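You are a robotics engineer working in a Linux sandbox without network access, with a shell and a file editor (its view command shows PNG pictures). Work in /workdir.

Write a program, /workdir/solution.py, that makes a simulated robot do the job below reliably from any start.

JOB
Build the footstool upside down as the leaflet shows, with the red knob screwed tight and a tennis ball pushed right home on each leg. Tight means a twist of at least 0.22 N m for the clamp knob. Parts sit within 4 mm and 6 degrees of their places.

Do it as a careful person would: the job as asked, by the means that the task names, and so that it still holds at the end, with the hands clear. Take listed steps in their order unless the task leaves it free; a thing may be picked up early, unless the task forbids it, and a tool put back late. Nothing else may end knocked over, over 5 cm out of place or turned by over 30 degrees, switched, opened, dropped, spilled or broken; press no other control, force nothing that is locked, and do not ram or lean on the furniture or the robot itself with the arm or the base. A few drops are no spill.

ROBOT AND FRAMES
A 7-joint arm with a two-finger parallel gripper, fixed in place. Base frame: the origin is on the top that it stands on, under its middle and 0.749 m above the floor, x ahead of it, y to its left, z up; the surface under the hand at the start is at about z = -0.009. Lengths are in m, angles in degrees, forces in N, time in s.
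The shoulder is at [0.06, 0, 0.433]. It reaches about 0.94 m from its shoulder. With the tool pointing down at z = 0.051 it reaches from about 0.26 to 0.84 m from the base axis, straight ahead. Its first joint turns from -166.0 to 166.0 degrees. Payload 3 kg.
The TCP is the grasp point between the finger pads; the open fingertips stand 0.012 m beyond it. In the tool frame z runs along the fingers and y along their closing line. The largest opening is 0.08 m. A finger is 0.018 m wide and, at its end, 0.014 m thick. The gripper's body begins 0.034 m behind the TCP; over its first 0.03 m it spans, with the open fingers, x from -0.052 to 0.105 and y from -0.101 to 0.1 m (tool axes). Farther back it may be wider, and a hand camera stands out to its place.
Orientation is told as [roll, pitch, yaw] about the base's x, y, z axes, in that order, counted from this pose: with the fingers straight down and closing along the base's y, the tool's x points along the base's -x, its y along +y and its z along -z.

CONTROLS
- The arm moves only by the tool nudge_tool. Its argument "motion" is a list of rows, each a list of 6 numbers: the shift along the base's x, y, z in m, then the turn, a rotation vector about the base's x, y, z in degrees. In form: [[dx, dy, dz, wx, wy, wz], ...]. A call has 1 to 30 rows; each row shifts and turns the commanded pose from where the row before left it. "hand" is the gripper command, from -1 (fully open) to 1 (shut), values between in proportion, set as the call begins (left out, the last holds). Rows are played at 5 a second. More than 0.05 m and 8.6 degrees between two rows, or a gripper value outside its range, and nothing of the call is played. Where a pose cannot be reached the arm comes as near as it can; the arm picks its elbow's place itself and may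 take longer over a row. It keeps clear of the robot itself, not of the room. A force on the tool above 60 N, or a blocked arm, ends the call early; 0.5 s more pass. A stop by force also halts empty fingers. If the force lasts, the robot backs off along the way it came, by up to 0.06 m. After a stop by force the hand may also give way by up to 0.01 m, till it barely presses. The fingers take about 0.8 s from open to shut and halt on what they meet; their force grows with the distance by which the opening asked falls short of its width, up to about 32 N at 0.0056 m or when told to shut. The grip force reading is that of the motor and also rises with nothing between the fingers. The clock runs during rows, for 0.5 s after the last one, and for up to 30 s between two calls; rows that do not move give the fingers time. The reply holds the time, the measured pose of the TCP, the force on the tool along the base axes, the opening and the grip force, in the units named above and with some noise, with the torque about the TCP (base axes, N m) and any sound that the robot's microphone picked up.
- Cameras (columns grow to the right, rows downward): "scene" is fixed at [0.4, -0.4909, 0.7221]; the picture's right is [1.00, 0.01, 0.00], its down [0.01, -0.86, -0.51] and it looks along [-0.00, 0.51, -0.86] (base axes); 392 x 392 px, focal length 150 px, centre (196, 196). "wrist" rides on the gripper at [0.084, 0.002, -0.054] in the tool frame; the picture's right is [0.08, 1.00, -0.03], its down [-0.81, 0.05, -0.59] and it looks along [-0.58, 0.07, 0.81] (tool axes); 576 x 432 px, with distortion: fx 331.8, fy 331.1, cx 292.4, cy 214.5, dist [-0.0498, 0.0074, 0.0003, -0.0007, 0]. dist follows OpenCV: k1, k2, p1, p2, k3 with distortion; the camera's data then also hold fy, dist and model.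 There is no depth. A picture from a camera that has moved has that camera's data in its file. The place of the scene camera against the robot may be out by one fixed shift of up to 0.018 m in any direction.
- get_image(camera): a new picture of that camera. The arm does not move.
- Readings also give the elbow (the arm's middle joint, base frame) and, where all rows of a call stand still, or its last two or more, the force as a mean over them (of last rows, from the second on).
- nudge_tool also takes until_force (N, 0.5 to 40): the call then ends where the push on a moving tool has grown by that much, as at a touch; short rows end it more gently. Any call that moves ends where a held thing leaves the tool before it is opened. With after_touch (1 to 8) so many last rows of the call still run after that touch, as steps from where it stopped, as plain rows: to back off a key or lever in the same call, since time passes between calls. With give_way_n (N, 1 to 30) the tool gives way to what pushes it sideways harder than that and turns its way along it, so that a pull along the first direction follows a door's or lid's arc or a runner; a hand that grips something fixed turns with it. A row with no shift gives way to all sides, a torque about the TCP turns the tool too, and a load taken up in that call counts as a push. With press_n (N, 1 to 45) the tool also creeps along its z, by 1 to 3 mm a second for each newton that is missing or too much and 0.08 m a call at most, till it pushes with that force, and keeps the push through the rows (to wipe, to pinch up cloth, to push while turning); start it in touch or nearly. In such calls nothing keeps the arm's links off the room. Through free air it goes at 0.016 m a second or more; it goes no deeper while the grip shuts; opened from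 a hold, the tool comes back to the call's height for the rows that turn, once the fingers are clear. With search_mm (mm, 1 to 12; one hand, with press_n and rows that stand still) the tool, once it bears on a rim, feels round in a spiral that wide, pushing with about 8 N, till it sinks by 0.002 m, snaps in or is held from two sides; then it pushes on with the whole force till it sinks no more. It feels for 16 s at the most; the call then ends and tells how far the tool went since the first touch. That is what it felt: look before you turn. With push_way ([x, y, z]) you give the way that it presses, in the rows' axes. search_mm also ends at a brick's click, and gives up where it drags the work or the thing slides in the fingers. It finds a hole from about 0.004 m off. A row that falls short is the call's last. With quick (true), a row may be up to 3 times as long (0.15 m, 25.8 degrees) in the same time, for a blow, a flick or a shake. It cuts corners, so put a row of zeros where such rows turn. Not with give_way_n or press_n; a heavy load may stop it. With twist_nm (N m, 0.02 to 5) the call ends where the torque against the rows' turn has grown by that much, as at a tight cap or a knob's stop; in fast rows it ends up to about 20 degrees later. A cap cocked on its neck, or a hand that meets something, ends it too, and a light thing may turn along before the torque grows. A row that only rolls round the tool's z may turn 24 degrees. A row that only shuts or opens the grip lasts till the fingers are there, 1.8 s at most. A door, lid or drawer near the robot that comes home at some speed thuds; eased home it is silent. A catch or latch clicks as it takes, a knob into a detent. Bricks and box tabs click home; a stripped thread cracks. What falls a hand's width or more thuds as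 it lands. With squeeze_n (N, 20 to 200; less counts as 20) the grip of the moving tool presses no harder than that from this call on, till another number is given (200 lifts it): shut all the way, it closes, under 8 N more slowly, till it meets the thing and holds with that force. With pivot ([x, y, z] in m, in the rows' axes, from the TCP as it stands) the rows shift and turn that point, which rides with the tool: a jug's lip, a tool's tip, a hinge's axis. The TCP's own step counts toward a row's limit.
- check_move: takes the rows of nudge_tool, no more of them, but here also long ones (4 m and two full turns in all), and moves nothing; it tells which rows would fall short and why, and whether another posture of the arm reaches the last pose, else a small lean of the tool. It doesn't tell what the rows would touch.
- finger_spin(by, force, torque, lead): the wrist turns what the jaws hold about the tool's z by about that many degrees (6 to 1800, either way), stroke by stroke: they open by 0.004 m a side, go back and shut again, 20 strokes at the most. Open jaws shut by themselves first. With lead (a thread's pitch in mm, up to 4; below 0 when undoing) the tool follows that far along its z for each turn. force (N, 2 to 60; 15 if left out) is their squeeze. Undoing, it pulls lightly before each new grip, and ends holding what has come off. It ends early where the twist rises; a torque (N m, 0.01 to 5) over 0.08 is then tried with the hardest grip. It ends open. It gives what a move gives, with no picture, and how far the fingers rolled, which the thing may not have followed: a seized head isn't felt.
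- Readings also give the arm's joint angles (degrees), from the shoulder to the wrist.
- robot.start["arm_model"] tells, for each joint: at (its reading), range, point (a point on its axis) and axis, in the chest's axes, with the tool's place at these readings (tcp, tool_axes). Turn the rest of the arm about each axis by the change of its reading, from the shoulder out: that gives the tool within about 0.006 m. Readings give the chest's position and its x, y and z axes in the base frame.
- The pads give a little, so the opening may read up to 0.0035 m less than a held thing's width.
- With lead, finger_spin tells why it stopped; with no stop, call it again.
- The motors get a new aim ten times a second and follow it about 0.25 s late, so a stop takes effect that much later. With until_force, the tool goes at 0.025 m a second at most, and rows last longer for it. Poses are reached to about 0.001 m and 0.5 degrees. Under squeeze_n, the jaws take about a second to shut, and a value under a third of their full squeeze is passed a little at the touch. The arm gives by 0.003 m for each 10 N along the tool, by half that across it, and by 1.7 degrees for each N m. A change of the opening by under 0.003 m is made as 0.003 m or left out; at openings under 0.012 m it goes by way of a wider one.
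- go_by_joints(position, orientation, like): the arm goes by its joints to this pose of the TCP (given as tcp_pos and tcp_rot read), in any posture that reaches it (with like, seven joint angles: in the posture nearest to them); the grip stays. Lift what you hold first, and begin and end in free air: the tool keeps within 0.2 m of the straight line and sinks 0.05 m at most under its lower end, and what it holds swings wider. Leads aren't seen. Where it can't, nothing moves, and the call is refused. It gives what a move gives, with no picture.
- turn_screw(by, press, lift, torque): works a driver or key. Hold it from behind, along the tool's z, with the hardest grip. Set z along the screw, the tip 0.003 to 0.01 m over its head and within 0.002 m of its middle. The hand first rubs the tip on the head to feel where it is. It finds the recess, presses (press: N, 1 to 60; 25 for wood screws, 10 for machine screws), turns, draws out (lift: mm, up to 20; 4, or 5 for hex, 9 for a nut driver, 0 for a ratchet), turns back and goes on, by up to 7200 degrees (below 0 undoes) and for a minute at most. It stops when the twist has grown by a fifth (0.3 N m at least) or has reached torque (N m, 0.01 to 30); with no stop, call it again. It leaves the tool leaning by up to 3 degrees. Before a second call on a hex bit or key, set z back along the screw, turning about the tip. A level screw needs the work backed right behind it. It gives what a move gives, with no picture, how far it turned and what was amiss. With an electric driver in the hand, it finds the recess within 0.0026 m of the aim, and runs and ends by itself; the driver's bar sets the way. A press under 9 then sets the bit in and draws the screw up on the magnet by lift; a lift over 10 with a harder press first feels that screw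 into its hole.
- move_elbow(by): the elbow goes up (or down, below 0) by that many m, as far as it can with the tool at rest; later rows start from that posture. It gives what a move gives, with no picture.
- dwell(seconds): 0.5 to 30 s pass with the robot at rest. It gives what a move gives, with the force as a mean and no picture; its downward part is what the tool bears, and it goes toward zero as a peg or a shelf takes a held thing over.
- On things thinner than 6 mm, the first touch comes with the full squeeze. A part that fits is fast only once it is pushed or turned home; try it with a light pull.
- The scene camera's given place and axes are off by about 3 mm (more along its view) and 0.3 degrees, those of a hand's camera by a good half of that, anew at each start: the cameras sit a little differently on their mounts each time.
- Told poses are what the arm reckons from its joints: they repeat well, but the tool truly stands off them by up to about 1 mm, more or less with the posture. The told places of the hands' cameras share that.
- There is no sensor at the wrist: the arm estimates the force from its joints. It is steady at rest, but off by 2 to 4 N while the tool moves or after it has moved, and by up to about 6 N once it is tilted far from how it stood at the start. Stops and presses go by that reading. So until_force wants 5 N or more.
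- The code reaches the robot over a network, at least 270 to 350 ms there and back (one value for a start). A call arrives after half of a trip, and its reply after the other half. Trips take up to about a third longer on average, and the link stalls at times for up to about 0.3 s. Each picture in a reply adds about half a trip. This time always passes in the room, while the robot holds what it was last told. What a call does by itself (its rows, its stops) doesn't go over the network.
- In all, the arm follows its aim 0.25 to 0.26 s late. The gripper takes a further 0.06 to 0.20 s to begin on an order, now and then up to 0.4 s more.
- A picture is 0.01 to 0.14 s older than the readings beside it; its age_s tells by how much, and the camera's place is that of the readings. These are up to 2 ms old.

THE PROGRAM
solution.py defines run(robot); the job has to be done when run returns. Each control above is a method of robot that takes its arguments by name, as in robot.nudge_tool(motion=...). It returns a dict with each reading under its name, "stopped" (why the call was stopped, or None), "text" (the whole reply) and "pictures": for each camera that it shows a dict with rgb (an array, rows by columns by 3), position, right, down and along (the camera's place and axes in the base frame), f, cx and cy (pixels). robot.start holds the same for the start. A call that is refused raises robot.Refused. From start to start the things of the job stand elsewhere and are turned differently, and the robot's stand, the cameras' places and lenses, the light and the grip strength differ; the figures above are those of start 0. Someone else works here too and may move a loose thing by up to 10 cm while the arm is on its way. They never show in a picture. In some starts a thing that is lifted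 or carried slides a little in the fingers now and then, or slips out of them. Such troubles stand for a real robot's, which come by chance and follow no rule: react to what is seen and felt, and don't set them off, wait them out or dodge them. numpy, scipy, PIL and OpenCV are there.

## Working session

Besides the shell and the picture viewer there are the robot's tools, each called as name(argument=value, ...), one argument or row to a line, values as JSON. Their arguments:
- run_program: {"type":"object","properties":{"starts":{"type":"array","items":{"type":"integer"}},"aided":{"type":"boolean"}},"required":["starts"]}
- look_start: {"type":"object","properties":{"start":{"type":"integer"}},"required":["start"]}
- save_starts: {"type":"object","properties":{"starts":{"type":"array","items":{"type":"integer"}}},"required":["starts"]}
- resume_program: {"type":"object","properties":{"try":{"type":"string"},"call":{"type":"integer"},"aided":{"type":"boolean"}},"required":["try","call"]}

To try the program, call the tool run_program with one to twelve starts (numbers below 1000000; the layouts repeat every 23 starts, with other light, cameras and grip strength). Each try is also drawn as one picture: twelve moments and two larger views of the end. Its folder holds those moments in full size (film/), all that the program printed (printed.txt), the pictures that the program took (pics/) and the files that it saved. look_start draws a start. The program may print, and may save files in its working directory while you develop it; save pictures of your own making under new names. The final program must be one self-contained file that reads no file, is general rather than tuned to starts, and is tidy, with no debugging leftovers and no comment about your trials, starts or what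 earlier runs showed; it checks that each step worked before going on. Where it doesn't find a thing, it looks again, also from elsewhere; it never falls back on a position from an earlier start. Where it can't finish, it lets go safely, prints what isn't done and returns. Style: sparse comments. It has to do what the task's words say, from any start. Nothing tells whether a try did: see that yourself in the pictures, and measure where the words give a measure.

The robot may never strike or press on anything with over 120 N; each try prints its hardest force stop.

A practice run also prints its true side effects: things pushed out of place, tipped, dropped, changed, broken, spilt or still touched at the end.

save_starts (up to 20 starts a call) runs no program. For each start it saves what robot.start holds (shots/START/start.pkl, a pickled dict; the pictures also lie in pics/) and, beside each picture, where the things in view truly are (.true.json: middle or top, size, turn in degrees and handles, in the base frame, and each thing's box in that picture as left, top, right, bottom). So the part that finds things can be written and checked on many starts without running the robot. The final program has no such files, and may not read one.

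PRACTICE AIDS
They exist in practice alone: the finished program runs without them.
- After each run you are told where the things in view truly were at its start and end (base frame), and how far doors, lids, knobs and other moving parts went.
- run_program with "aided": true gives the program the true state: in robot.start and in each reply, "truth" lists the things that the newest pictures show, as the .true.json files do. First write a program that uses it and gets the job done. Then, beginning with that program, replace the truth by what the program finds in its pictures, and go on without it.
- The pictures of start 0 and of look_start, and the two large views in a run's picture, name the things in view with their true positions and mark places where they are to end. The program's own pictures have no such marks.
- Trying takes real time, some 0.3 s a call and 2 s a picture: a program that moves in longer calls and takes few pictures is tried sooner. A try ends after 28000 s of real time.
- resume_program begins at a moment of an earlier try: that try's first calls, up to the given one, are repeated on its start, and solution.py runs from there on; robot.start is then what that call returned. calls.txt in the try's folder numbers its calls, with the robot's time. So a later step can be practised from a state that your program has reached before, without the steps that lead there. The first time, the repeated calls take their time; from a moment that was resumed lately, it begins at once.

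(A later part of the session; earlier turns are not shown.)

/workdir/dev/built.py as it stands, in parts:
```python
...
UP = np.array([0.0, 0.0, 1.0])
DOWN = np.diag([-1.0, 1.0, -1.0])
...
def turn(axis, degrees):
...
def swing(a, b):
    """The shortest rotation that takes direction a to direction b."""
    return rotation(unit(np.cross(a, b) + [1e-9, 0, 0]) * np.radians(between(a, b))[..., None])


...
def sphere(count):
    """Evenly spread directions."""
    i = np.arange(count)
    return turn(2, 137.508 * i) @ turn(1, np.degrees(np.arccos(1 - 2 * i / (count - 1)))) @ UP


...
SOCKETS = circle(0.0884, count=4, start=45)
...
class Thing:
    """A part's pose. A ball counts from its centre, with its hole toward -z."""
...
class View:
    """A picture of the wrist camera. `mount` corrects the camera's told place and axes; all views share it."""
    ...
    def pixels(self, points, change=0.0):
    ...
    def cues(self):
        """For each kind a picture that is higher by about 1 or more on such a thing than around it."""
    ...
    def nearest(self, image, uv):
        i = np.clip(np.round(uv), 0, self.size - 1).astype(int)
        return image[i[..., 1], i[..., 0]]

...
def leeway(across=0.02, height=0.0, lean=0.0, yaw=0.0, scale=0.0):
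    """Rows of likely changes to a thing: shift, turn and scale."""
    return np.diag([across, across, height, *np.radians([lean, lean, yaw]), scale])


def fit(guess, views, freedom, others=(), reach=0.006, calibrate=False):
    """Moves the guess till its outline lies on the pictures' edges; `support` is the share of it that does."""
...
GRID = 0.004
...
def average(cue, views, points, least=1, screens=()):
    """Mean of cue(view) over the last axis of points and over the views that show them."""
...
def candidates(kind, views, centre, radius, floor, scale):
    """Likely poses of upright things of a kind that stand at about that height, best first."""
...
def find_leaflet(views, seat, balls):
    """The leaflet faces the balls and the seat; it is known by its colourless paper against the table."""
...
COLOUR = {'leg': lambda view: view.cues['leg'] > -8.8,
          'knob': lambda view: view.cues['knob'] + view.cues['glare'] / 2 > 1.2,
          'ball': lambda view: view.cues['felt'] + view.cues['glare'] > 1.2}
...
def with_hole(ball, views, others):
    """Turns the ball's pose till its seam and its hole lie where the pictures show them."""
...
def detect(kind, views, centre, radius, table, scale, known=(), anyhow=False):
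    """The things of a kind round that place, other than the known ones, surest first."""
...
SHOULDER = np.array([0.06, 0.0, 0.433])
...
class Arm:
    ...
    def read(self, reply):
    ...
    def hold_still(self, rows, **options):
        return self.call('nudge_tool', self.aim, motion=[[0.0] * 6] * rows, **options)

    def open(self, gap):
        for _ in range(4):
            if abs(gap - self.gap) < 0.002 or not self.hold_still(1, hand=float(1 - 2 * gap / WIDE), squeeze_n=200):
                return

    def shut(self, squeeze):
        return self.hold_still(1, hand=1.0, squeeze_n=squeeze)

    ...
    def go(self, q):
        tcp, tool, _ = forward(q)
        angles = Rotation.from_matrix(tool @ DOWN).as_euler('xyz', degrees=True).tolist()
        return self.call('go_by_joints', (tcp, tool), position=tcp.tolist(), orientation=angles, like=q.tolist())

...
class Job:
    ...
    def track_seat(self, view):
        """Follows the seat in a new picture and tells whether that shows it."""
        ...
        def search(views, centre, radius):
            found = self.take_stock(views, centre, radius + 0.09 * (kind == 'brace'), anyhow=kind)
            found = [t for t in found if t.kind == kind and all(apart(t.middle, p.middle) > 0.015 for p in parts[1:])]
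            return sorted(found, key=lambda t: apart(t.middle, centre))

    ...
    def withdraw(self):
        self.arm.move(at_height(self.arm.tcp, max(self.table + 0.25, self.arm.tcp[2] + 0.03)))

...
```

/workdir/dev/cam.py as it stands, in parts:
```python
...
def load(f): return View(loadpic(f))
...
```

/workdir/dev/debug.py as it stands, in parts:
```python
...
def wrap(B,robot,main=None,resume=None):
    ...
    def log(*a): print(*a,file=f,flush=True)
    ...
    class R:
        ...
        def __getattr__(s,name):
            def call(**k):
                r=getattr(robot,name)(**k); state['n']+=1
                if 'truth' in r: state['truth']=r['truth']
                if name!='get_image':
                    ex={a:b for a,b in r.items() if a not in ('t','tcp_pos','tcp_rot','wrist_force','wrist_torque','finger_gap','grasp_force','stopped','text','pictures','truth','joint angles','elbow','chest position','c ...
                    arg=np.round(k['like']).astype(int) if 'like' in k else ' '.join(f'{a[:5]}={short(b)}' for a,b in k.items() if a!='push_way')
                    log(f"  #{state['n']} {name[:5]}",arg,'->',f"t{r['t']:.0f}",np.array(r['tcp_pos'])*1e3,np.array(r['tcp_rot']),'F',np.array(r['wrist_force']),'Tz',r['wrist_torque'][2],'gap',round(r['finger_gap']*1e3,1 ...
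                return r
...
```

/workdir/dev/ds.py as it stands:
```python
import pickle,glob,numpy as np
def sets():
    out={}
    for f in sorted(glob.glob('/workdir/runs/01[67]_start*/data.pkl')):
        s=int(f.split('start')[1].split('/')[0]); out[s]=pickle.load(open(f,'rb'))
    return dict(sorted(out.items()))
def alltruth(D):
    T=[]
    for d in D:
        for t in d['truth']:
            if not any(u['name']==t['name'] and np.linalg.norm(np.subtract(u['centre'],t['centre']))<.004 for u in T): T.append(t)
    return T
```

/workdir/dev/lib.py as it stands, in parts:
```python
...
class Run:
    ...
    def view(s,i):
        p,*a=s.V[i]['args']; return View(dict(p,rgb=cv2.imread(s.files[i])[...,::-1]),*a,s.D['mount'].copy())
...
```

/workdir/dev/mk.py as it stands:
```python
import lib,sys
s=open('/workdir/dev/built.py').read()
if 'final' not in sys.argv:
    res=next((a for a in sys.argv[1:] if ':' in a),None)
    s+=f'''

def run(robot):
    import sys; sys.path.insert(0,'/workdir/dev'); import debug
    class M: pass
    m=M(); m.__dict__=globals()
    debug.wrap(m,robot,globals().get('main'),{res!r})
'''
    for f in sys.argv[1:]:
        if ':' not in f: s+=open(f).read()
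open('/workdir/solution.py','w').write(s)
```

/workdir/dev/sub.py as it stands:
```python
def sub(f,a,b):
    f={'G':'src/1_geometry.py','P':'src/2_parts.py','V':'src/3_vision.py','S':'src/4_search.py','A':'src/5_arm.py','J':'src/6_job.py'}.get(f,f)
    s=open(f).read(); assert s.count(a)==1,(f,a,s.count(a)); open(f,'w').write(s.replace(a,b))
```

```bash
cd /workdir/runs; ls 045_start231; cat 045_start231/printed.txt | tail -5; tail -4 045_start231/log.txt | cut -c1-200; tail -3 045_start231/calls.txt | cut -c1-300; echo; sed -n '/#186 /,/#272 /p' 045_start38/log.txt | grep -v "0. -3.\] press" | cut -c1-185 | head -75
```

```text
calls.txt
film
film.png
log.txt
pics
printed.txt
solution.py
  #24 go_by [-100  -28    0  122    0  100    0] -> t30 [  -1.1 -343.4  584.4] [   0.    14.  -100.1] F [ 0.5 -1.2  0.5] Tz 0.45 gap 80.0  
  #25 view 11
  #26 go_by [-85 -15   0 115   0 115   0] -> t32 [  90.3 -342.2  553.7] [ -0.3  34.9 -85.1] F [-0.1 -2.1  0.7] Tz 0.02 gap 80.0  
  #27 view 12
25 30.5 s get_image
26 32.1 s go_by_joints
27 32.5 s get_image

  #186 go_by [-25 -38   0 164   0  55  18] -> t430 [ 346.9 -133.8  370.4] [  0.3   0.2 -42.9] F [0.5 0.4 1.1] Tz -0.03 gap 51.3  
  #187 go_by [-25  -9   0 171   0  18  21] -> t432 [ 347.1 -134.3  211.4] [  0.3   0.  -45.6] F [0.4 0.4 1.5] Tz 0.11 gap 51.3  
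  #188 nudge motio=3x[  0.   -0.  -60.    0.    0.    0.3] -> t433 [ 347.4 -134.3  151.2] [  0.3   0.  -45.6] F [ 1.5 -0.1  0.9] Tz -0.17 gap 51.3  
  #189 finge by=540 force=20 torqu=0.2 lead=0.1 -> t475 [ 348.6 -133.3  150.8] [ -0.2   0.  -46.2] F [ 0.1 -1.1  1.5] Tz -0.09 gap 50.6  [540.0, 5]
  #190 nudge motio=1x[-1.3 -0.9  0.6  0.1 -0.1 -0. ] -> t476 [ 347.6 -133.5  150.8] [ -0.2   0.  -46.2] F [ 0.4 -1.7  1.2] Tz -0.05 gap 50.6  
  #191 finge by=540 force=20 torqu=0.2 lead=0.1 -> t518 [ 342.  -130.4  148.7] [ -0.4  -0.2 -47.1] F [1.4 0.7 0.9] Tz 0.07 gap 50.6  [540.0, 5]
  #192 nudge motio=1x[ 5.3 -3.8  2.7  0.4 -0.2  0. ] -> t520 [ 347.2 -133.8  151.7] [ -0.4  -0.1 -47.1] F [1.5 0.9 0.6] Tz 0.02 gap 50.6  
  #193 finge by=540 force=20 torqu=0.2 lead=0.1 -> t568 [ 330.8 -127.6  151.3] [ -0.7   0.1 -48.2] F [2.1 1.6 1.2] Tz 0.03 gap 74.7  [540.0, 5]
  #194 nudge motio=1x[16.5 -6.6  0.1  0.4 -0.6  0. ] -> t570 [ 347.2 -134.6  151.9] [  0.    0.2 -48.2] F [ 0.2 -1.1  1. ] Tz -0.1 gap 74.7  
  #195 finge by=540 force=20 torqu=0.2 lead=0.1 -> t575 [ 347.1 -134.4  151.7] [  0.    0.2 -48.2] F [ 0.3 -1.1  0.9] Tz -0.1 gap 0.0 the jaws are shut, and hold nothing [0.0, 0]
  #196 nudge motio=1x[0. 0. 0. 0. 0. 0.] hand=-0.275 squee=200 -> t576 [ 347.1 -134.4  151.6] [  0.    0.2 -48.2] F [ 0.3 -1.1  0.9] Tz -0.1 gap 51.1  
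  #197 nudge motio=5x[ 0.   0.  97.9  0.   0.   0. ] -> t578 [ 346.7 -134.2  249.8] [  0.    0.1 -48.2] F [ 0.3 -0.5 -0.3] Tz -0.15 gap 51.1  
  #198 view 50
 SEAT False seat [ 347.3 -134.2   -0.4] s1.00 err [ 23.3 -13.2   2.8] tool [-25.4   8.6  -2.8] tilt 0.0/0 yaw 44.1/-156.0
  #199 go_by [  -4   -4  -25  140    1   54 -165] -> t585 [ 447.1 -211.4  316.6] [  0.2  -9.9 135.1] F [1.2 0.8 0.2] Tz -0.04 gap 51.1  
  #200 view 51
  #201 go_by [ -62  -35    5  163   16   55 -112] -> t589 [ 251.7 -254.8  357.9] [  0.1 -10.2  45. ] F [ 1.2  0.5 -0.1] Tz -0.18 gap 51.1  
  #202 view 52
 FINDSEAT seat [ 323.3 -121.1   -0.4] s0.99 err [-0.7 -0.1  2.8] tool [ 0.1  0.4 -2.9] tilt 0.0/0 yaw 23.9/-156.0
 INSPECT knob 0 2.3
  #203 go_by [-51 -14  34 172  -1  25 -54] -> t592 [ 323.  -120.8  212.7] [ 0.2  9.9 36.2] F [2.1 1.4 1.2] Tz 0.13 gap 51.1  
  #204 go_by [-21  -5  -5 171 -26  21 -36] -> t595 [ 323.3 -120.8  187.1] [ 0.1 10.1 35.8] F [2.1 2.1 0.8] Tz 0.04 gap 51.1  
  #205 nudge motio=3x[ -0.   -0.  -43.4   5.9  -8.1  -0. ] -> t596 [ 323.1 -121.4  143.9] [-0.3  0.1 36. ] F [1.2 0.8 1.4] Tz 0.07 gap 51.1  
  #206 nudge motio=1x[0. 0. 0. 0. 0. 0.] hand=1.0 squee=30 -> t598 [ 323.1 -121.3  144.1] [-0.3  0.2 36. ] F [1.5 0.8 1.5] Tz 0.09 gap 32.7  
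  #215 nudge motio=1x[0. 0. 0. 0. 0. 0.] hand=-0.275 squee=200 -> t609 [ 323.3 -121.5  143.9] [-0.2  0.  12. ] F [ 0.8 -1.   0.3] Tz 0.09 gap 51.5  
  #216 view 53
 SEAT True seat [ 322.2 -121.1   -0.4] s0.99 err [-1.8 -0.1  2.8] tool [ 1.8  0.3 -2.8] tilt 0.0/0 yaw 23.9/-156.0
  #217 nudge motio=4x[-1.   0.4  0.3  0.1  0.1 23.9] -> t611 [ 322.2 -121.3  141.8] [ 0.1 -0.1 35.8] F [1.1 0.4 0.5] Tz -0.09 gap 51.5  
  #218 nudge motio=1x[ 0.   0.2  2.4 -0.1  0.   0.1] -> t612 [ 322.4 -120.9  144.1] [ 0.1 -0.1 35.9] F [ 1.   0.6 -0.2] Tz -0.11 gap 51.5  
  #219 nudge motio=1x[0. 0. 0. 0. 0. 0.] hand=1.0 squee=30 -> t614 [ 322.6 -121.2  144.1] [ 0.  -0.1 35.7] F [ 0.8 -2.8 -0.3] Tz -0.07 gap 33.1  
  #228 nudge motio=1x[0. 0. 0. 0. 0. 0.] hand=-0.275 squee=200 -> t625 [ 322.6 -121.2  143.9] [-0.2  0.  12.2] F [0.3 0.5 0. ] Tz -0.06 gap 51.1  
  #229 view 54
 SEAT True seat [ 322.3 -121.    -0.4] s1.00 err [-1.7 -0.   2.8] tool [ 1.7  0.3 -2.8] tilt 0.0/0 yaw 23.9/-156.0
  #230 nudge motio=4x[-0.3  0.1  0.2  0.2  0.1 23.7] -> t628 [ 321.5 -121.   142.3] [ 0.3  0.3 35.8] F [1.1 0.4 1.3] Tz 0.03 gap 51.1  
  #231 nudge motio=1x[ 0.8 -0.   1.9 -0.1 -0.4  0.1] -> t629 [ 322.6 -121.1  143.7] [ 0.  -0.1 35.6] F [0.1 1.2 1.3] Tz 0.04 gap 51.1  
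  #232 nudge motio=1x[0. 0. 0. 0. 0. 0.] hand=1.0 squee=30 -> t631 [ 322.6 -121.2  143.6] [ 0.  -0.1 35.5] F [-0.5 -2.   1.6] Tz 0.04 gap 33.4  
  #241 nudge motio=1x[0. 0. 0. 0. 0. 0.] hand=-0.275 squee=200 -> t641 [ 322.6 -121.1  143.4] [ 0.  -0.1 11.8] F [ 0.8 -0.4  0.3] Tz -0.14 gap 51.3  
  #242 nudge motio=6x[  0.    0.  106.1   0.    0.    0. ] -> t646 [ 322.5 -120.3  247.3] [ 0.  -0.3 11.8] F [ 0.6 -0.1 -1.5] Tz -0.03 gap 51.3  
TIGHT False [0.02, 0.03, 0.05]
  #243 go_by [ 80  18 -90 167  40  54 -61] -> t648 [260.9 -41.9 175.4] [27.1 20.5 15.2] F [ 1.8 -0.3  3.4] Tz 0.17 gap 51.3  
  #244 go_by [ 54  -6 -67 163  21  63 -47] -> t650 [279.8  23.3 216.4] [44.2 18.8 26.7] F [ 0.3 -3.5  0.9] Tz -0.3 gap 51.3  
  #245 go_by [ 28 -31 -44 158   2  71 -33] -> t652 [331.7 -10.3 325.7] [32.9  8.7 27.5] F [ 0.  -0.3  0.7] Tz -0.02 gap 51.3  
  #246 go_by [  3 -55 -21 154 -18  79 -18] -> t653 [ 322.6 -119.9  477.6] [ 0.  -0.2 11.6] F [-0.6  0.2 -0.1] Tz 0.07 gap 51.3  
  #247 go_by [-34 -11  10 170  12  31  15] -> t656 [ 322.1 -121.3  211.2] [  0.1  10.  -51.2] F [1.2 0.7 1.7] Tz -0.06 gap 51.3  
  #248 nudge motio=3x[  0.    0.  -60.   -7.8  -6.3  -0.1] -> t657 [ 322.3 -120.5  151.8] [ -0.1   0.  -51.2] F [1.7 1.3 0.8] Tz 0.03 gap 51.3  
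  #249 finge by=540 force=20 torqu=0.2 lead=0.1 -> t700 [ 320.9 -120.8  153.2] [ -0.4   0.3 -51.8] F [ 0.3 -0.1 -0.2] Tz -0.06 gap 50.8  [540.0, 5]
  #250 nudge motio=1x[ 1.4 -0.2 -1.8  0.  -0.5 -0. ] -> t701 [ 322.5 -120.9  151.6] [  0.   -0.1 -51.8] F [ 0.4 -0.8  0.7] Tz -0.02 gap 50.8  
  #251 finge by=540 force=20 torqu=0.2 lead=0.1 -> t722 [ 314.7 -116.6  156.9] [ 0.1 -0.1  8.4] F [-2.9  0.7 13.6] Tz 0.08 gap 10.6 the grip shut on nothing [120.0, 2]
  #252 nudge motio=1x[0. 0. 0. 0. 0. 0.] hand=-0.275 squee=200 -> t724 [ 313.9 -116.2  157. ] [0.2 0.  8.5] F [ 0.   1.9 -0.8] Tz 0.17 gap 51.3  
  #253 nudge motio=5x[-0.8  0.4 92.7  0.   0.   0. ] -> t728 [ 313.  -115.4  250.3] [ 0.1 -0.2  8.6] F [ 1.2 -0.7  0.8] Tz -0.02 gap 51.3  
  #254 view 55
 SEAT False seat [ 322.3 -121.    -0.4] s1.00 err [12.3 -3.   2.8] tool [-11.7  -4.8  -2.8] tilt 0.0/0 yaw 23.9/-157.0
PRINT Setback: there is no clear way.
  #255 nudge motio=4x[-1.   0.7 60.7  0.   0.   0. ] -> t731 [ 312.2 -115.   310.9] [ 0.2 -0.2  8.6] F [ 0.2 -0.4  1.5] Tz -0.02 gap 51.3  
STEP knob 0 at #255 cpu 79
  #256 view 56
 SEAT False seat [ 322.3 -121.    -0.4] s1.00 err [12.3 -3.   2.8] tool [-11.7  -4.8  -2.8] tilt 0.0/0 yaw 23.9/-157.0
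PRINT Setback: there is no clear way.
  #257 nudge motio=4x[-0.8  0.3 60.6  0.   0.   0. ] -> t734 [ 311.3 -114.9  371.4] [ 0.1 -0.2  8.6] F [ 0.   0.7 -0.3] Tz -0.15 gap 51.3  
STEP knob 0 at #257 cpu 80
  #258 view 57
 SEAT False seat [ 322.3 -121.    -0.4] s1.00 err [12.3 -3.   2.8] tool [-11.7  -4.8  -2.8] tilt 0.0/0 yaw 23.9/-157.0
  #259 go_by [ 73  46 -98 160  37  90 -64] -> t738 [223.6 -98.6 254. ] [28.  36.9  1.4] F [-1.1 -0.5  1. ] Tz 0.02 gap 51.3  
  #260 go_by [ 50  12 -72 155  20  89 -47] -> t740 [230.3 -31.3 249.5] [56.7 41.9 28.4] F [ 0.4 -0.5  2.1] Tz 0.06 gap 51.3  
  #261 go_by [ 27 -22 -45 150   2  89 -31] -> t742 [305.3 -37.3 344.6] [40.9 24.5 29.7] F [0.6 0.3 1.6] Tz 0.07 gap 51.3  
  #262 go_by [  3 -56 -18 146 -15  89 -15] -> t744 [ 311.  -115.7  541.4] [-0.2 -0.2  8.5] F [ 1.   1.6 -0.9] Tz -0.02 gap 51.3  
  #263 go_by [  14  -14  -24  150  -12   53 -195] -> t749 [438.2 -73.4 316.2] [   0.   -10.  -164.8] F [0.9 0.9 1.4] Tz 0.07 gap 51.3  
  #264 view 58
  #265 go_by [ -28  -13  -13  143    3   58 -148] -> t752 [ 379.  -264.3  358.2] [ -0.1  -9.8 104.8] F [0.1 1.2 1.3] Tz 0.05 gap 51.3  
  #266 view 59
 FINDSEAT seat [ 309.6 -117.7   -0.4] s0.97 err [-0.4  0.3  2.8] tool [-0.8  0.3 -2.7] tilt 0.0/0 yaw 23.0/-157.0
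 INSPECT knob 0 1.4
  #267 go_by [ -33  -13    8  172   13   30 -165] -> t756 [ 309.2 -117.   211. ] [  0.1  -9.9 128.2] F [0.8 1.6 1.9] Tz 0.05 gap 51.3  
  #268 nudge motio=3x[  0.    0.  -60.   -7.9  -6.2   0.2] -> t759 [ 309.3 -117.5  151.1] [  0.1   0.1 128. ] F [ 1.2  0.1 -0.9] Tz 0.15 gap 51.3  
  #269 finge by=540 force=20 torqu=0.2 lead=0.1 -> t776 [ 311.3 -113.4  150.8] [ 0.   0.1 43.5] F [ 0.   0.8 -0.3] Tz -0.08 gap 50.4 the twist at the wrist rose to the torque ask [138.0
```

```bash
cd /workdir/runs; sed -n '/#124 /,/#137 /p' 045_start236/log.txt | cut -c1-200; free -m
```

```text
  #124 go_by [  72    7    0  150    0   23 -183] -> t293 [191.1 416.4 207.4] [   0.3   -0.1 -105. ] F [ 1.4 -1.4  2.8] Tz -0.02 gap 80.0  
  #125 view 39
 FOUND brace [179.5 340.9  -1.2] s0.99 err [-0.5 -0.1  0. ] tool [-0.3 -0.5 -0. ] tilt 0.0/0 yaw 37.3/-143.0
 FOUND knob [190.4 207.1  -0.9] s0.98 err [0.4 0.1 0.7] tool [ 0.2  0.3 -0.7] tilt 0.0/0 yaw 0.0/-42.0
  #126 nudge motio=1x[0. 0. 0. 0. 0. 0.] hand=-0.5 squee=200 -> t297 [191.2 416.2 207.4] [   0.2   -0.1 -105.1] F [ 1.5 -1.4  2.6] Tz -0.02 gap 60.0  
  #127 go_by [  71   29    0  156    0   -5 -147] -> t299 [179.5 340.5  70.2] [  -0.1   -0.2 -142.8] F [2.  0.7 2.3] Tz 0.04 gap 60.0  
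  #128 view 40
  #129 nudge motio=16x[ -0.1   0.  -62.2   0.   -0.    0. ] until=8 -> t305 [179.6 341.1  11.3] [   0.    -0.2 -142.6] F [0.8 0.  2.6] Tz -0.01 gap 60.0 row 16:  
  #130 nudge motio=1x[0. 0. 0. 0. 0. 0.] hand=1.0 squee=36 -> t307 [179.8 341.   11.3] [   0.    -0.2 -142.7] F [ 1.  -0.4  1.6] Tz -0.04 gap 40.8  
  #131 nudge motio=7x[ 0.  0. 65.  0.  0.  0.] -> t309 [179.3 340.9  76.4] [   0.    -0.2 -142.6] F [-0.4 -1.2 -1.2] Tz -0.15 gap 40.8  
 GOT brace [179.4 340.9  -1.4] s0.96 err [  0.4  -0.1 -66.2] tool [ 0.4  0.3 66.2] tilt 0.0/0 yaw 37.3/-143.0 rel pitch 0 [-0.4  0.  12.7]
  #132 nudge motio=11x[144.6   7.2  89.9   0.3   1.  -33. ] -> t312 [324.  348.  165.9] [  -0.6   -0.8 -175.6] F [ 0.7 -1.1 -0.7] Tz 0.01 gap 40.8  
  #133 go_by [  49   15    3  149    1   17 -133] -> t314 [324.4 348.1 166. ] [  -0.6   -0.8 -175.5] F [ 1.4 -1.3 -0.9] Tz -0.01 gap 40.8  
  #134 nudge motio=12x[133.4 -81.2 120.8  -0.9  -0.6 -32.9] -> t317 [455.5 269.8 284.3] [  0.2  -0.4 152.2] F [ 1.6 -1.6  2.3] Tz -0.02 gap 17.2 row 12: the held thing left the tool; the com ['thud']
PRINT Setback: the brace slipped out of the fingers above its place.
  #135 nudge motio=4x[ 0.4 -0.  60.   0.   0.   0. ] -> t319 [455.7 269.5 344.3] [  0.2  -0.4 152.2] F [ 2.7 -0.6  1.5] Tz 0.05 gap 0.0  
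STEP brace 0 at #135 cpu 64
  #136 view 41
 SEAT False seat [457.2 267.3  -4.7] s1.00 err [ 0.2  0.3 -0.2] tool [ 0.  -0.4  0.2] tilt 0.0/0 yaw 61.5/-118.0
  #137 go_by [ 24 -18   0 160   0  38 -36] -> t323 [399.6 150.6 300.2] [ 0.   0.  59.9] F [ 1.4 -0.3  1. ] Tz 0.04 gap 0.0  
               total        used        free      shared  buff/cache   available
Mem:            3984         361        3596          13         258        3622
Swap:              0           0           0
```

```bash
cd /workdir/dev; ls ../runs/045_start231/pics | head -30 | tr '\n' ' '; stat -c '%y %n' ../runs/045_start231/{log.txt,calls.txt,solution.py} ../runs/045_start231/pics/* | sort | sed -n '1p;2p;$p'; stat -c '%y %n' ../runs/045_start231/log.txt; for s in 38 230 233 234 235 236 237 240 242; do echo $s $(stat -c '%y' ../runs/045_start$s/pics/* | sort | sed -n '1p;$p' | cut -c12-19); done; cat ../runs/045_start231/pics/$(ls ../runs/045_start231/pics | grep json | tail -1) | head -c 600; dmesg 2>/dev/null | tail -5; cat /sys/fs/cgroup/memory.events /sys/fs/cgroup/memory.max /sys/fs/cgroup/memory.peak 2>/dev/null
```

```text
000_scene.json 000_scene.png 000_wrist.json 000_wrist.png 001_wrist.json 001_wrist.png 006_wrist.json 006_wrist.png 008_wrist.json 008_wrist.png 010_wrist.json 010_wrist.png 013_wrist.json 013_wrist.png 015_wrist.json 015_wrist.png 018_wrist.json 018_wrist.png 020_wrist.json 020_wrist.png 022_wrist.json 022_wrist.png 025_wrist.json 025_wrist.png 027_wrist.json 027_wrist.png 030_wrist.json 030_wrist.png 032_wrist.json 032_wrist.png 1970-01-01 00:00:00.000000000 +0000 ../runs/045_start231/calls.txt
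1970-01-01 00:00:00.000000000 +0000 ../runs/045_start231/pics/000_scene.json
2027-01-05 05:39:46.717729122 +0000 ../runs/045_start231/log.txt
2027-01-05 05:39:46.717729122 +0000 ../runs/045_start231/log.txt
38 00:00:00 00:00:00
230 00:00:00 00:00:00
233 00:00:00 00:00:00
234 00:00:00 00:00:00
235 00:00:00 00:00:00
236 00:00:00 00:00:00
237 00:00:00 00:00:00
240 00:00:00 00:00:00
242 00:00:00 00:00:00
{"position": [0.0868, -0.2992, 0.6434], "right": [0.9831, 0.1738, 0.0567], "down": [0.1783, -0.9801, -0.0873], "along": [0.0404, 0.0958, -0.9945], "f": 386.0, "cx": 273.3, "cy": 217.1, "fy": 386.8, "dist": [-0.001, 0.0098, 0.0008, 0.0004, 0], "model": "radial", "age_s": 0.042}
```

```bash
cd /workdir/dev; cat > t28.py <<'E'
from lib import *
import tracemalloc,time,resource
r=Run('045_start236'); st=[s for s in r.D['stocks'] if len(s['views'])>=14][0]; seat=Thing(**st['seat']); V=[r.view(i) for i in st['views']]
tracemalloc.start()
def m(name,f):
    tracemalloc.reset_peak(); t=time.time(); x=f(); print(name,[round(a/1e6) for a in tracemalloc.get_traced_memory()],round(time.time()-t,1),'s rss',resource.getrusage(0).ru_maxrss//1000); return x
m('cues',lambda:[v.cues for v in V])
m('seat',lambda:candidates('seat',V[:12],SHOULDER+[.2,0,0],.9,0.,1.))
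B=m('ball',lambda:detect('ball',V,seat.p,.55,seat.p[2],seat.scale,[seat]))
m('leaflet',lambda:find_leaflet(V,seat,np.median([b.p for b in B],0)))
m('leg',lambda:detect('leg',V,seat.p,.55,seat.p[2],seat.scale,[seat]))
m('hole',lambda:with_hole(B[0],V,[]))
for k in('brace','ball','knob','leg'): m(k+' any',lambda:detect(k,V[:12],seat.p,.75+.09*(k=='brace'),seat.p[2],seat.scale,[seat],True))
r=Run('045_start234'); st=r.D['stocks'][-1]; seat=Thing(**st['seat']); V=[r.view(i) for i in st['views']]
B=detect('ball',V,st['centre'],.14,seat.p[2],seat.scale,[seat]); m('hole2',lambda:with_hole(B[0],V,[]));  m('hole5',lambda:with_hole(B[0],V*2+V[:1],[]))
E
python3 t28.py
```

```text
cues [112, 116] 1.5 s rss 255
seat [119, 513] 2.4 s rss 646
ball [115, 204] 5.1 s rss 646
leaflet [115, 116] 1.6 s rss 646
leg [115, 215] 5.2 s rss 646
hole [115, 364] 0.9 s rss 646
brace any [115, 467] 65.8 s rss 658
ball any [115, 227] 12.6 s rss 658
knob any [115, 227] 20.5 s rss 658
leg any [115, 227] 56.4 s rss 658
hole2 [24, 89] 0.2 s rss 658
hole5 [24, 186] 0.6 s rss 658
```

```bash
cd /workdir/dev; stat -c '%y %n' ../runs/045_*/log.txt | sort | cut -c12-19,44-58 | tr '\n' ' '; cat > t29.py <<'E'
from lib import *
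import json,time,re,faulthandler
faulthandler.enable()
d='/workdir/runs/045_start231'; L=open(d+'/log.txt').read().split('\n'); P=[]
for a,b in zip(L,L[1:]):
    if ' view ' in b and '->' in a:
        m=re.search(r'-> t\d+ \[(.*?)\] \[(.*?)\]',a); P.append([np.array(g.split(),float) for g in m.groups()])
F=sorted(glob.glob(d+'/pics/*_wrist.png'))[-12:]; mount=np.zeros(6)
V=[View(dict(json.load(open(f[:-3]+'json')),rgb=cv2.imread(f)[...,::-1]),p/1e3,Rotation.from_euler('xyz',o,degrees=True).as_matrix()@DOWN,.08,mount) for f,(p,o) in zip(F,P)]
t=time.time(); G=candidates('seat',V,SHOULDER+[.2,0,0],.9,0.,1.)[:4]; print(len(V),time.time()-t)
for g in G:
    mount[:]=0; s=fit(g,V,leeway(height=.01,yaw=5,scale=.03),reach=.01,calibrate=True); print(g.p,g.support,s.p,s.support,time.time()-t)
E
python3 t29.py
```

```text
05:39:46/045_start231/l 05:57:28/045_start236/l 05:59:11/045_start242/l 05:59:49/045_start243/l 06:00:01/045_start244/l 06:00:46/045_start235/l 06:01:08/045_start234/l 06:01:43/045_start38/lo 06:01:56/045_start237/l 06:02:08/045_start230/l 06:08:30/045_start233/l 06:09:54/045_start240/l 12 4.031578779220581
[0.32 0.12 0.  ] 0.8284812377580619 [ 0.31  0.12 -0.  ] 1.0 4.312077760696411
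[ 0.22 -0.2   0.  ] 0.3665843626541298 [ 0.22 -0.2   0.  ] 0.3447015834348356 4.565129041671753
[0.4  0.33 0.  ] 0.34020659304047796 [ 0.4   0.33 -0.  ] 0.2430647291941876 4.802855730056763
[0.46 0.4  0.  ] 0.3336602041292305 [0.46 0.4  0.  ] 0.229126213592233 5.043265342712402
```

```bash
cd /workdir/dev; python3 - <<'E'
from sub import sub
sub('S',"""    for view in views:
        shown = ~view.nearest(view.blind, view.pixels(places))
        if not shown.any():
            continue
""","""    for view, batch in product(views, batches(np.arange(len(places)), 10000)):
        shown = batch[~view.nearest(view.blind, view.pixels(places[batch]))]
        if not len(shown):
            continue
""")
sub('S',"""        yaws = np.arange(0, 90, 3)
        shifts = np.round(-scale * SOCKETS @ turn(2, -yaws) / GRID).astype(int)[..., :2]
        corners = np.array([[np.roll(score.reshape(side, side), s, (0, 1)).ravel() for s in four] for four in shifts])
        squares = (corners.min(1) + corners.mean(1)) / 2
        score, yaw = squares.max(0), yaws[squares.argmax(0)]
""","""        rings, score = score.reshape(side, side), np.zeros(len(places))
        for angle in range(0, 90, 3):
            shifts = np.round(-scale * SOCKETS @ turn(2, -angle) / GRID).astype(int)[:, :2]
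            corners = np.array([np.roll(rings, shift, (0, 1)).ravel() for shift in shifts])
            square = (corners.min(0) + corners.mean(0)) / 2
            yaw[square > score] = angle
            score = np.maximum(score, square)
""")
sub('S',"""    rots = (swing(UP, sphere(500))[:, None] @ turn(2, np.arange(0, 180, 10))).reshape(-1, 3, 3)
    for width in (0.1, 0.05, 0.03):
        x, y, z = np.moveaxis(seam @ rots, -1, 0)
        score = np.exp(-((x * y + 0.067 * z - 0.217 * z ** 3) / width) ** 2).sum(1)
        score += (rots[:, :, 2] @ bare.T < -0.93) @ (4.0 * dark - 2)
        ball""","""
    def match(rots, width):
        x, y, z = np.moveaxis(seam @ rots, -1, 0)
        on_seam = np.exp(-((x * y + 0.067 * z - 0.217 * z ** 3) / width) ** 2).sum(1)
        return on_seam + (rots[:, :, 2] @ bare.T < -0.93) @ (4.0 * dark - 2)

    rots = (swing(UP, sphere(500))[:, None] @ turn(2, np.arange(0, 180, 10))).reshape(-1, 3, 3)
    for width in (0.1, 0.05, 0.03):
        score = np.concatenate([match(batch, width) for batch in batches(rots, 500)])
        ball""")
sub('G',"""def combinations(*axes):""","""def batches(array, size):
    return [array[i:i + size] for i in range(0, len(array), size)]


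def combinations(*axes):""")
sub('S',"""    places = places[average(COLOUR[kind], views, places[:, None], 2) > 0.6]
""","""    places = np.vstack([p[average(COLOUR[kind], views, p[:, None], 2) > 0.6] for p in batches(places, 100000)])
""")
sub('V',"""        return {'felt': felt, 'ball': felt + g / 0.35, 'glare': 5 * np.maximum(light.max(-1) - 5.38, 0),""","""        cues = {'felt': felt, 'ball': felt + g / 0.35, 'glare': 5 * np.maximum(light.max(-1) - 5.38, 0),""")
sub('V',"""                'brace': metal, 'seat': metal}
""","""                'brace': metal, 'seat': metal}
        return {name: cue.astype(np.float16) for name, cue in cues.items()}
""")
sub('V',"for image in (self.rgb, self.cues[kind]))","for image in (self.rgb, self.cues[kind].astype(np.float32)))")
sub('S',"total[shown] += np.mean(np.clip(step, -1, 1) * valid, 1)","total[shown] += np.mean(np.clip(step.astype(float), -1, 1) * valid, 1)")
E
sed -i "s/^for k in('brace','ball','knob','leg')/for k in('ball',)/" t28.py; python3 t28.py; sed -n '/#269 /,/#290 /p' ../runs/045_start38/log.txt | cut -c1-150 | head -24; cat x3.py
```

```text
cues [63, 75] 1.6 s rss 213
seat [71, 102] 2.0 s rss 247
ball [66, 90] 6.4 s rss 247
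leaflet [66, 67] 1.7 s rss 247
leg [66, 94] 6.7 s rss 247
hole [66, 81] 0.8 s rss 247
ball any [66, 108] 13.3 s rss 255
hole2 [17, 21] 0.2 s rss 255
hole5 [17, 27] 0.4 s rss 255
  #269 finge by=540 force=20 torqu=0.2 lead=0.1 -> t776 [ 311.3 -113.4  150.8] [ 0.   0.1 43.5] F [ 0.   0.8 -0.3] Tz -0.08 gap 50.4 the twist at the 
  #270 nudge motio=5x[ 0.   0.  98.8  0.   0.   0. ] -> t778 [ 310.8 -112.9  250. ] [ 0.   0.2 43.5] F [ 0.3  1.8 -0.5] Tz -0.12 gap 50.4  
  #271 view 60
 SEAT True seat [ 311.3 -113.1   -0.4] s0.99 err [-0.7 -0.1  2.8] tool [ 0.6  0.4 -2.8] tilt 0.0/0 yaw 22.0/-158.0
 INSPECT knob 0 -0.5
PRINT Setback: there is no clear way.
  #272 nudge motio=4x[-0.4  0.6 60.4  0.   0.   0. ] -> t780 [ 310.6 -112.7  310.8] [ 0.   0.1 43.5] F [ 1.1  0.6 -1.4] Tz -0.09 gap 50.4  
STEP knob 0 at #272 cpu 83
  #273 view 61
 SEAT True seat [ 311.4 -113.3   -0.4] s0.99 err [-0.6 -0.3  2.8] tool [ 0.6  0.2 -2.8] tilt 0.0/0 yaw 22.0/-158.0
 INSPECT knob 0 -0.3
  #274 go_by [ -31  -13    7  172   13   30 -163] -> t783 [ 311.3 -113.2  211.2] [  0.  -10.1 127.2] F [0.2 2.2 2.2] Tz 0.09 gap 50.4  
  #275 nudge motio=3x[  0.    0.  -60.   -8.   -6.    0.2] -> t787 [ 311.5 -113.6  151.6] [  0.   -0.1 127.1] F [0.4 0.3 0.5] Tz 0.21 gap 50.4  
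  #276 finge by=540 force=20 torqu=0.2 lead=0.1 -> t802 [ 311.6 -113.9  151.5] [ -0.1   0.2 111.5] F [1.2 0.5 1.4] Tz 0.12 gap 50.4 the twist at the w
  #277 nudge motio=5x[ 0.   0.  98.1  0.   0.   0. ] -> t804 [ 311.4 -113.9  249.6] [ -0.1   0.1 111.5] F [1.4 0.6 1.5] Tz 0.0 gap 50.4  
  #278 view 62
 SEAT True seat [ 311.2 -113.1   -0.4] s0.99 err [-0.8 -0.1  2.8] tool [-0.2  0.7 -2.8] tilt 0.0/0 yaw 22.0/-158.0
 INSPECT knob 0 -0.4
PRINT Setback: there is no clear way.
  #279 nudge motio=3x[-0.3  0.  60.   0.   0.   0. ] -> t806 [ 311.2 -113.7  309.9] [  0.    0.2 111.5] F [ 0.6  0.4 -1.3] Tz -0.06 gap 50.4  
STEP knob 0 at #279 cpu 84
  #280 view 63
 SEAT True seat [ 311.1 -113.    -0.4] s1.00 err [-0.9  0.   2.8] tool [-0.3  0.8 -2.8] tilt 0.0/0 yaw 22.0/-158.0
 INSPECT knob 0 -0.6


def main(job):
    arm = job.arm
    rng = np.random.default_rng(int(abs(arm.tcp[0]) * 1e6))
    todo = [('leg', int(rng.integers(4))), ('brace', 0), ('knob', 0), ('ball', 0), ('ball', 2), ('ball', 3)]
    if job.state['n']:
        todo = [s for s in todo if STEPS.index(s) > len(job.done)]
    bring = job.bring

    def slipping(index):
        step = (job.held.kind, index)
        if step in todo:
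            todo.remove(step)
            q = job.plan_placing(job.held, index)[1]
            stops = [arm.q] + route(arm.q, q, hand_shape(arm.gap, job.held), job.obstacles(0.015))
            f = rng.uniform(0, 0.6) * (len(stops) - 1)
            for s in stops[1:int(f) + 1]:
                arm.glide(s)
            arm.glide(stops[int(f)] + (f % 1) * (stops[int(f) + 1] - stops[int(f)]))
            job.log('DROP', step, job.in_hand().middle * 1e3)
            arm.move(arm.tcp + [*rng.uniform(-0.012, 0.012, 2), 0.01], turn(1, rng.uniform(-8, 8)) @ arm.tool)
            arm.move(arm.tcp + [*rng.uniform(-0.02, 0.02, 2), 0.02], turn(1, rng.uniform(-10, 10)) @ arm.tool, step=0.009, hand=float(1 - 2 * min(arm.gap + 0.008, WIDE) / WIDE))
            arm.hold_still(5)
            arm.shut()
            job.check_grip()
        bring(index)

    type(job).bring = lambda self, index: slipping(index)
    job.build()
```

```bash
cd /workdir/dev; python3 - <<'E'
s=open('debug.py').read()
s=s.replace("""str(list(ex.values()))[:110] if ex else '')""","""str(list(ex.values()))[:110] if ex else '',np.round(r['joint angles']).astype(int) if name in('finger_spin','move_elbow') or state.get('q') else '')""")
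open('debug.py','w').write(s)
E
cat > x6.py <<'E'
def main(job):
    arm=job.arm; job.state['q']=1; job.log(arm.q); job.placed.append(('knob',0))
    q0=arm.q.copy(); spot=arm.tcp.copy()
    for k in range(9):
        arm.go(np.append(q0[:6],-190))
        arm.shut(20); idle=arm.twist
        s=arm.call('nudge_tool',arm.aim,motion=[[0,0,0,0,0,-12]]*25,twist_nm=.3)
        arm.hold_still(4)
        arm.open(.045)
        job.track_seat(arm.view()); job.log('KNOB',[(t['centre'][2],t['yaw']) for t in job.state['truth'] if 'knob' in t['name']])
    job.withdraw()
E
python3 mk.py x6.py 045_start38:188
```

```text
(no output)
```

resume_program(
  try="045_start38",
  call=188,
  aided=true,
)

```text
start 38: the program ran to its end; ended at 622 s after 56 calls; force stops 0; side effects: none; picture: runs/046_start38/film.png
truly, at the start (base frame, m): footstool leg middle [0.624, 0.096, 0.081], turned -76.0 degrees; footstool leg middle [0.165, -0.416, 0.081], turned 30.0 degrees; footstool leg middle [0.578, 0.043, 0.081], turned -1.0 degrees; footstool leg middle [0.11, -0.46, 0.081], turned -173.0 degrees; cross brace middle [0.064, -0.308, 0.009], turned 132.0 degrees; tennis ball middle [0.548, 0.137, 0.032], turned -170.0 degrees; tennis ball middle [0.481, 0.063, 0.032], turned 143.0 degrees; tennis ball middle [0.473, 0.204, 0.032], turned 118.0 degrees; tennis ball middle [0.406, 0.129, 0.032], turned 121.0 degrees; tennis ball tray middle [0.503, 0.11, 0.011], turned -132.0 degrees; footstool leaflet middle [0.686, -0.067, 0.123], turned -135.0 degrees; footstool seat middle [0.315, -0.117, 0.065], turned -136.0 degrees
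truly, at the end (base frame, m): footstool leg middle [0.35, -0.085, 0.101], turned -118.0 degrees; footstool leg middle [0.249, -0.003, 0.101], turned 131.0 degrees; footstool leg middle [0.267, -0.186, 0.101], turned -34.0 degrees; footstool leg middle [0.167, -0.104, 0.101], turned -119.0 degrees; cross brace middle [0.259, -0.094, 0.114], turned 141.0 degrees; tennis ball middle [0.552, 0.188, 0.032], turned -159.0 degrees; tennis ball middle [0.501, 0.102, 0.032], turned 153.0 degrees; tennis ball middle [0.467, 0.24, 0.032], turned 128.0 degrees; tennis ball middle [0.415, 0.154, 0.032], turned 131.0 degrees; clamp knob middle [0.258, -0.094, 0.14], turned -29.0 degrees; footstool seat middle [0.258, -0.094, 0.065], turned -129.0 degrees; tennis ball tray middle [0.514, 0.154, 0.011], turned -121.0 degrees; brace tray middle [0.098, -0.361, 0.011], turned -143.0 degrees
```

```bash
cd /workdir/dev; grep -vE " view |hand=" ../runs/046_start38/log.txt | sed -E 's/tool \[[^]]*\]//; s/ +/ /g' | cut -c1-190
```

```text
[-23.9 7.3 -0.1 169. 4.3 3.7 17.3]
 #189 go_by [ -24 7 0 169 4 4 -190] -> t440 [ 347.5 -133.9 151. ] [ -0.2 0.1 161.8] F [ 1.1 1.1 -0.9] Tz -0.07 gap 51.3 [ -27 7 2 169 0 4 -187]
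 #191 nudge motio=25x[ 0. 0. 0. 0. 0. -300.] twist=0.3 -> t450 [ 346.6 -134.1 150. ] [ -0.4 0.1 -138.5] F [ 2. -0.9 -5.2] Tz -0.02 gap 32.7 [ 42 17 -51 163 64 15 67]
 #192 nudge motio=4x[0. 0. 0. 0. 0. 0.] -> t452 [ 346.6 -134.1 150. ] [ -0.4 0.1 -138.4] F [ 1.6 -0.8 -5. ] Tz 0.02 gap 32.7 [ 43 17 -51 163 64 15 67]
 SEAT True seat [ 347. -133.8 -0.4] s1.00 err [-1. 0.2 2.8] tilt 0.0/0 yaw 44.0/-136.0
KNOB [(0.141, -120.0)]
 #195 go_by [ -24 7 0 169 4 4 -190] -> t462 [ 349.1 -135.4 151.4] [ -0.3 0.2 161.7] F [ 5.7 -2. 0.5] Tz -0.28 gap 44.6 [ -24 7 0 169 5 4 -190]
 #197 nudge motio=25x[ 0. 0. 0. 0. 0. -300.] twist=0.3 -> t471 [ 347. -134.1 150.8] [ -0.4 0. -138.3] F [ 1. -0.1 -0.1] Tz -0.04 gap 0.0 [ 44 17 -52 163 64 15 67]
 #198 nudge motio=4x[0. 0. 0. 0. 0. 0.] -> t473 [ 347.1 -134. 150.8] [ -0.4 0. -138.2] F [ 0.8 0. -0.2] Tz -0.09 gap 0.0 [ 44 17 -52 163 64 15 67]
 SEAT False seat [ 347. -133.8 -0.4] s1.00 err [31. 43.2 2.8] tilt 0.0/0 yaw 44.0/24.0
KNOB [(0.14, -122.0)]
 #201 go_by [ -24 7 0 169 4 4 -190] -> t482 [ 347.2 -134.3 150.8] [ -0.4 -0.1 161.7] F [ 0.8 -0.4 1.4] Tz -0.09 gap 45.1 [ -25 7 0 169 4 4 -190]
 #203 nudge motio=25x[ 0. 0. 0. 0. 0. -300.] twist=0.3 -> t493 [ 347. -134. 151.3] [ -0.4 0.1 -138.4] F [ 0.1 -0.3 0.9] Tz 0.01 gap 0.0 [ 44 17 -52 163 64 15 67]
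 #204 nudge motio=4x[0. 0. 0. 0. 0. 0.] -> t495 [ 347.1 -134.1 151.1] [ -0.4 0.1 -138.3] F [-0.3 -0.1 1.1] Tz 0.01 gap 0.0 [ 44 17 -52 163 64 15 67]
 SEAT False seat [ 347. -133.8 -0.4] s1.00 err [-58. 37.2 2.8] tilt 0.0/0 yaw 44.0/139.0
KNOB [(0.14, -120.0)]
 #207 go_by [ -24 7 0 169 4 4 -190] -> t504 [ 347. -134.5 151.1] [ -0.1 0. 161.6] F [ 0.7 -0.8 1.3] Tz -0.01 gap 45.3 [ -24 7 0 169 3 4 -189]
 #209 nudge motio=25x[ 0. 0. 0. 0. 0. -300.] twist=0.3 -> t513 [ 347. -133.9 151.3] [ -0.3 -0.2 -138.5] F [2.2 0. 0.2] Tz -0.11 gap 0.0 [ 44 17 -53 163 64 15 68]
 #210 nudge motio=4x[0. 0. 0. 0. 0. 0.] -> t515 [ 347. -133.9 151.3] [ -0.3 -0.2 -138.3] F [2. 0. 0.1] Tz -0.09 gap 0.0 [ 44 17 -53 163 64 15 68]
 SEAT False seat [ 347. -133.8 -0.4] s1.00 err [ 79. -42.8 2.8] tilt 0.0/0 yaw 44.0/-38.0
KNOB []
 #213 go_by [ -24 7 0 169 4 4 -190] -> t525 [ 346.8 -134.1 150.9] [ -0.2 0.1 161.5] F [-0.2 1.1 -0.4] Tz 0.05 gap 44.9 [ -25 7 1 169 2 4 -188]
 #215 nudge motio=25x[ 0. 0. 0. 0. 0. -300.] twist=0.3 -> t533 [ 346.9 -133.9 151.1] [ -0.4 0.1 -138.6] F [0.2 0.5 0.2] Tz 0.02 gap 0.0 [ 43 17 -52 163 64 15 68]
 #216 nudge motio=4x[0. 0. 0. 0. 0. 0.] -> t535 [ 346.8 -133.9 151.3] [ -0.4 0. -138.3] F [0.2 0.4 0.1] Tz 0.05 gap 0.0 [ 43 17 -52 163 64 15 68]
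 SEAT False seat [ 347. -133.8 -0.4] s1.00 err [-62. 38.2 2.8] tilt 0.0/0 yaw 44.0/140.0
KNOB [(0.14, -119.0)]
 #219 go_by [ -24 7 0 169 4 4 -190] -> t545 [ 349.8 -134.6 151.7] [ -0.2 0.3 161.7] F [ 7. -1.4 -1.4] Tz -0.38 gap 45.1 [ -26 7 1 169 2 4 -188]
 #221 nudge motio=25x[ 0. 0. 0. 0. 0. -300.] twist=0.3 -> t555 [ 347.1 -133.9 151.5] [ -0.1 0. -138.5] F [0.7 1.1 0.5] Tz -0.1 gap 0.0 [ 44 17 -52 163 64 15 68]
 #222 nudge motio=4x[0. 0. 0. 0. 0. 0.] -> t556 [ 347.2 -134. 151.2] [ -0.1 0. -138.2] F [0.6 0.7 0.9] Tz -0.09 gap 0.0 [ 44 17 -52 163 64 15 67]
 SEAT False seat [ 347. -133.8 -0.4] s1.00 err [ 86. -44.8 2.8] tilt 0.0/0 yaw 44.0/-40.0
KNOB []
 #225 go_by [ -24 7 0 169 4 4 -190] -> t566 [ 346. -132.5 150.8] [ -0.3 0.1 161.9] F [-2. 4.4 0.1] Tz -0.24 gap 44.4 [ -25 7 1 169 4 3 -190]
 #227 nudge motio=25x[ 0. 0. 0. 0. 0. -300.] twist=0.3 -> t575 [ 347.3 -133.9 151.1] [ -0.4 0.1 -138.4] F [ 1.2 -0.5 -0.2] Tz -0.03 gap 0.0 [ 44 17 -53 163 64 15 68]
 #228 nudge motio=4x[0. 0. 0. 0. 0. 0.] -> t576 [ 347.2 -133.9 151. ] [ -0.4 0.1 -138.4] F [ 0.9 -0.6 0.1] Tz -0.01 gap 0.0 [ 44 17 -52 163 64 15 68]
 SEAT False seat [ 347. -133.8 -0.4] s1.00 err [-82. 70.2 2.8] tilt 0.0/0 yaw 44.0/124.0
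KNOB [(0.14, -135.0)]
 #231 go_by [ -24 7 0 169 4 4 -190] -> t586 [ 346.9 -134.1 151. ] [ -0.4 0.2 161.9] F [1.9 0. 0.5] Tz -0.02 gap 44.9 [ -26 7 2 169 4 3 -190]
 #233 nudge motio=25x[ 0. 0. 0. 0. 0. -300.] twist=0.3 -> t595 [ 347.1 -133.9 151.2] [ -0.4 0.1 -138.7] F [0.4 1.1 0.3] Tz 0.06 gap 0.0 [ 44 17 -53 163 65 15 67]
 #234 nudge motio=4x[0. 0. 0. 0. 0. 0.] -> t597 [ 347.1 -133.9 151.2] [ -0.3 0.1 -138.3] F [0.5 1.1 0.6] Tz 0.05 gap 0.0 [ 44 17 -53 163 64 15 67]
 SEAT False seat [ 347. -133.8 -0.4] s1.00 err [-123. 9.2 2.8] tilt 0.0/0 yaw 44.0/96.0
KNOB []
 #237 go_by [ -24 7 0 169 4 4 -190] -> t606 [ 349.2 -134.6 151.1] [ -0.1 0.1 161.5] F [ 8.2 -0.5 -1.5] Tz -0.43 gap 45.3 [ -23 8 -1 169 3 4 -189]
 #239 nudge motio=25x[ 0. 0. 0. 0. 0. -300.] twist=0.3 -> t615 [ 346.8 -134.1 151. ] [ -0.4 0. -138.5] F [0.7 0.5 1.3] Tz -0.04 gap 0.0 [ 44 17 -52 163 64 15 68]
 #240 nudge motio=4x[0. 0. 0. 0. 0. 0.] -> t617 [ 346.9 -134.1 151.1] [ -0.4 0. -138.2] F [0.9 0.9 1.5] Tz -0.06 gap 0.0 [ 44 17 -52 163 64 15 67]
 SEAT False seat [ 347. -133.8 -0.4] s1.00 err [ 89. -39.8 2.8] tilt 0.0/0 yaw 44.0/-129.0
KNOB []
 #243 nudge motio=5x[ 0. 0.1 98.6 0. 0. 0. ] -> t621 [ 347. -133.5 249.2] [ -0.3 0.1 -138.2] F [0.9 2. 0.7] Tz -0.04 gap 44.9 [ 103 33 -116 167 50 40 79]
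END [('leg', 0), ('leg', 1), ('leg', 2), ('leg', 3), ('brace', 0)]
```

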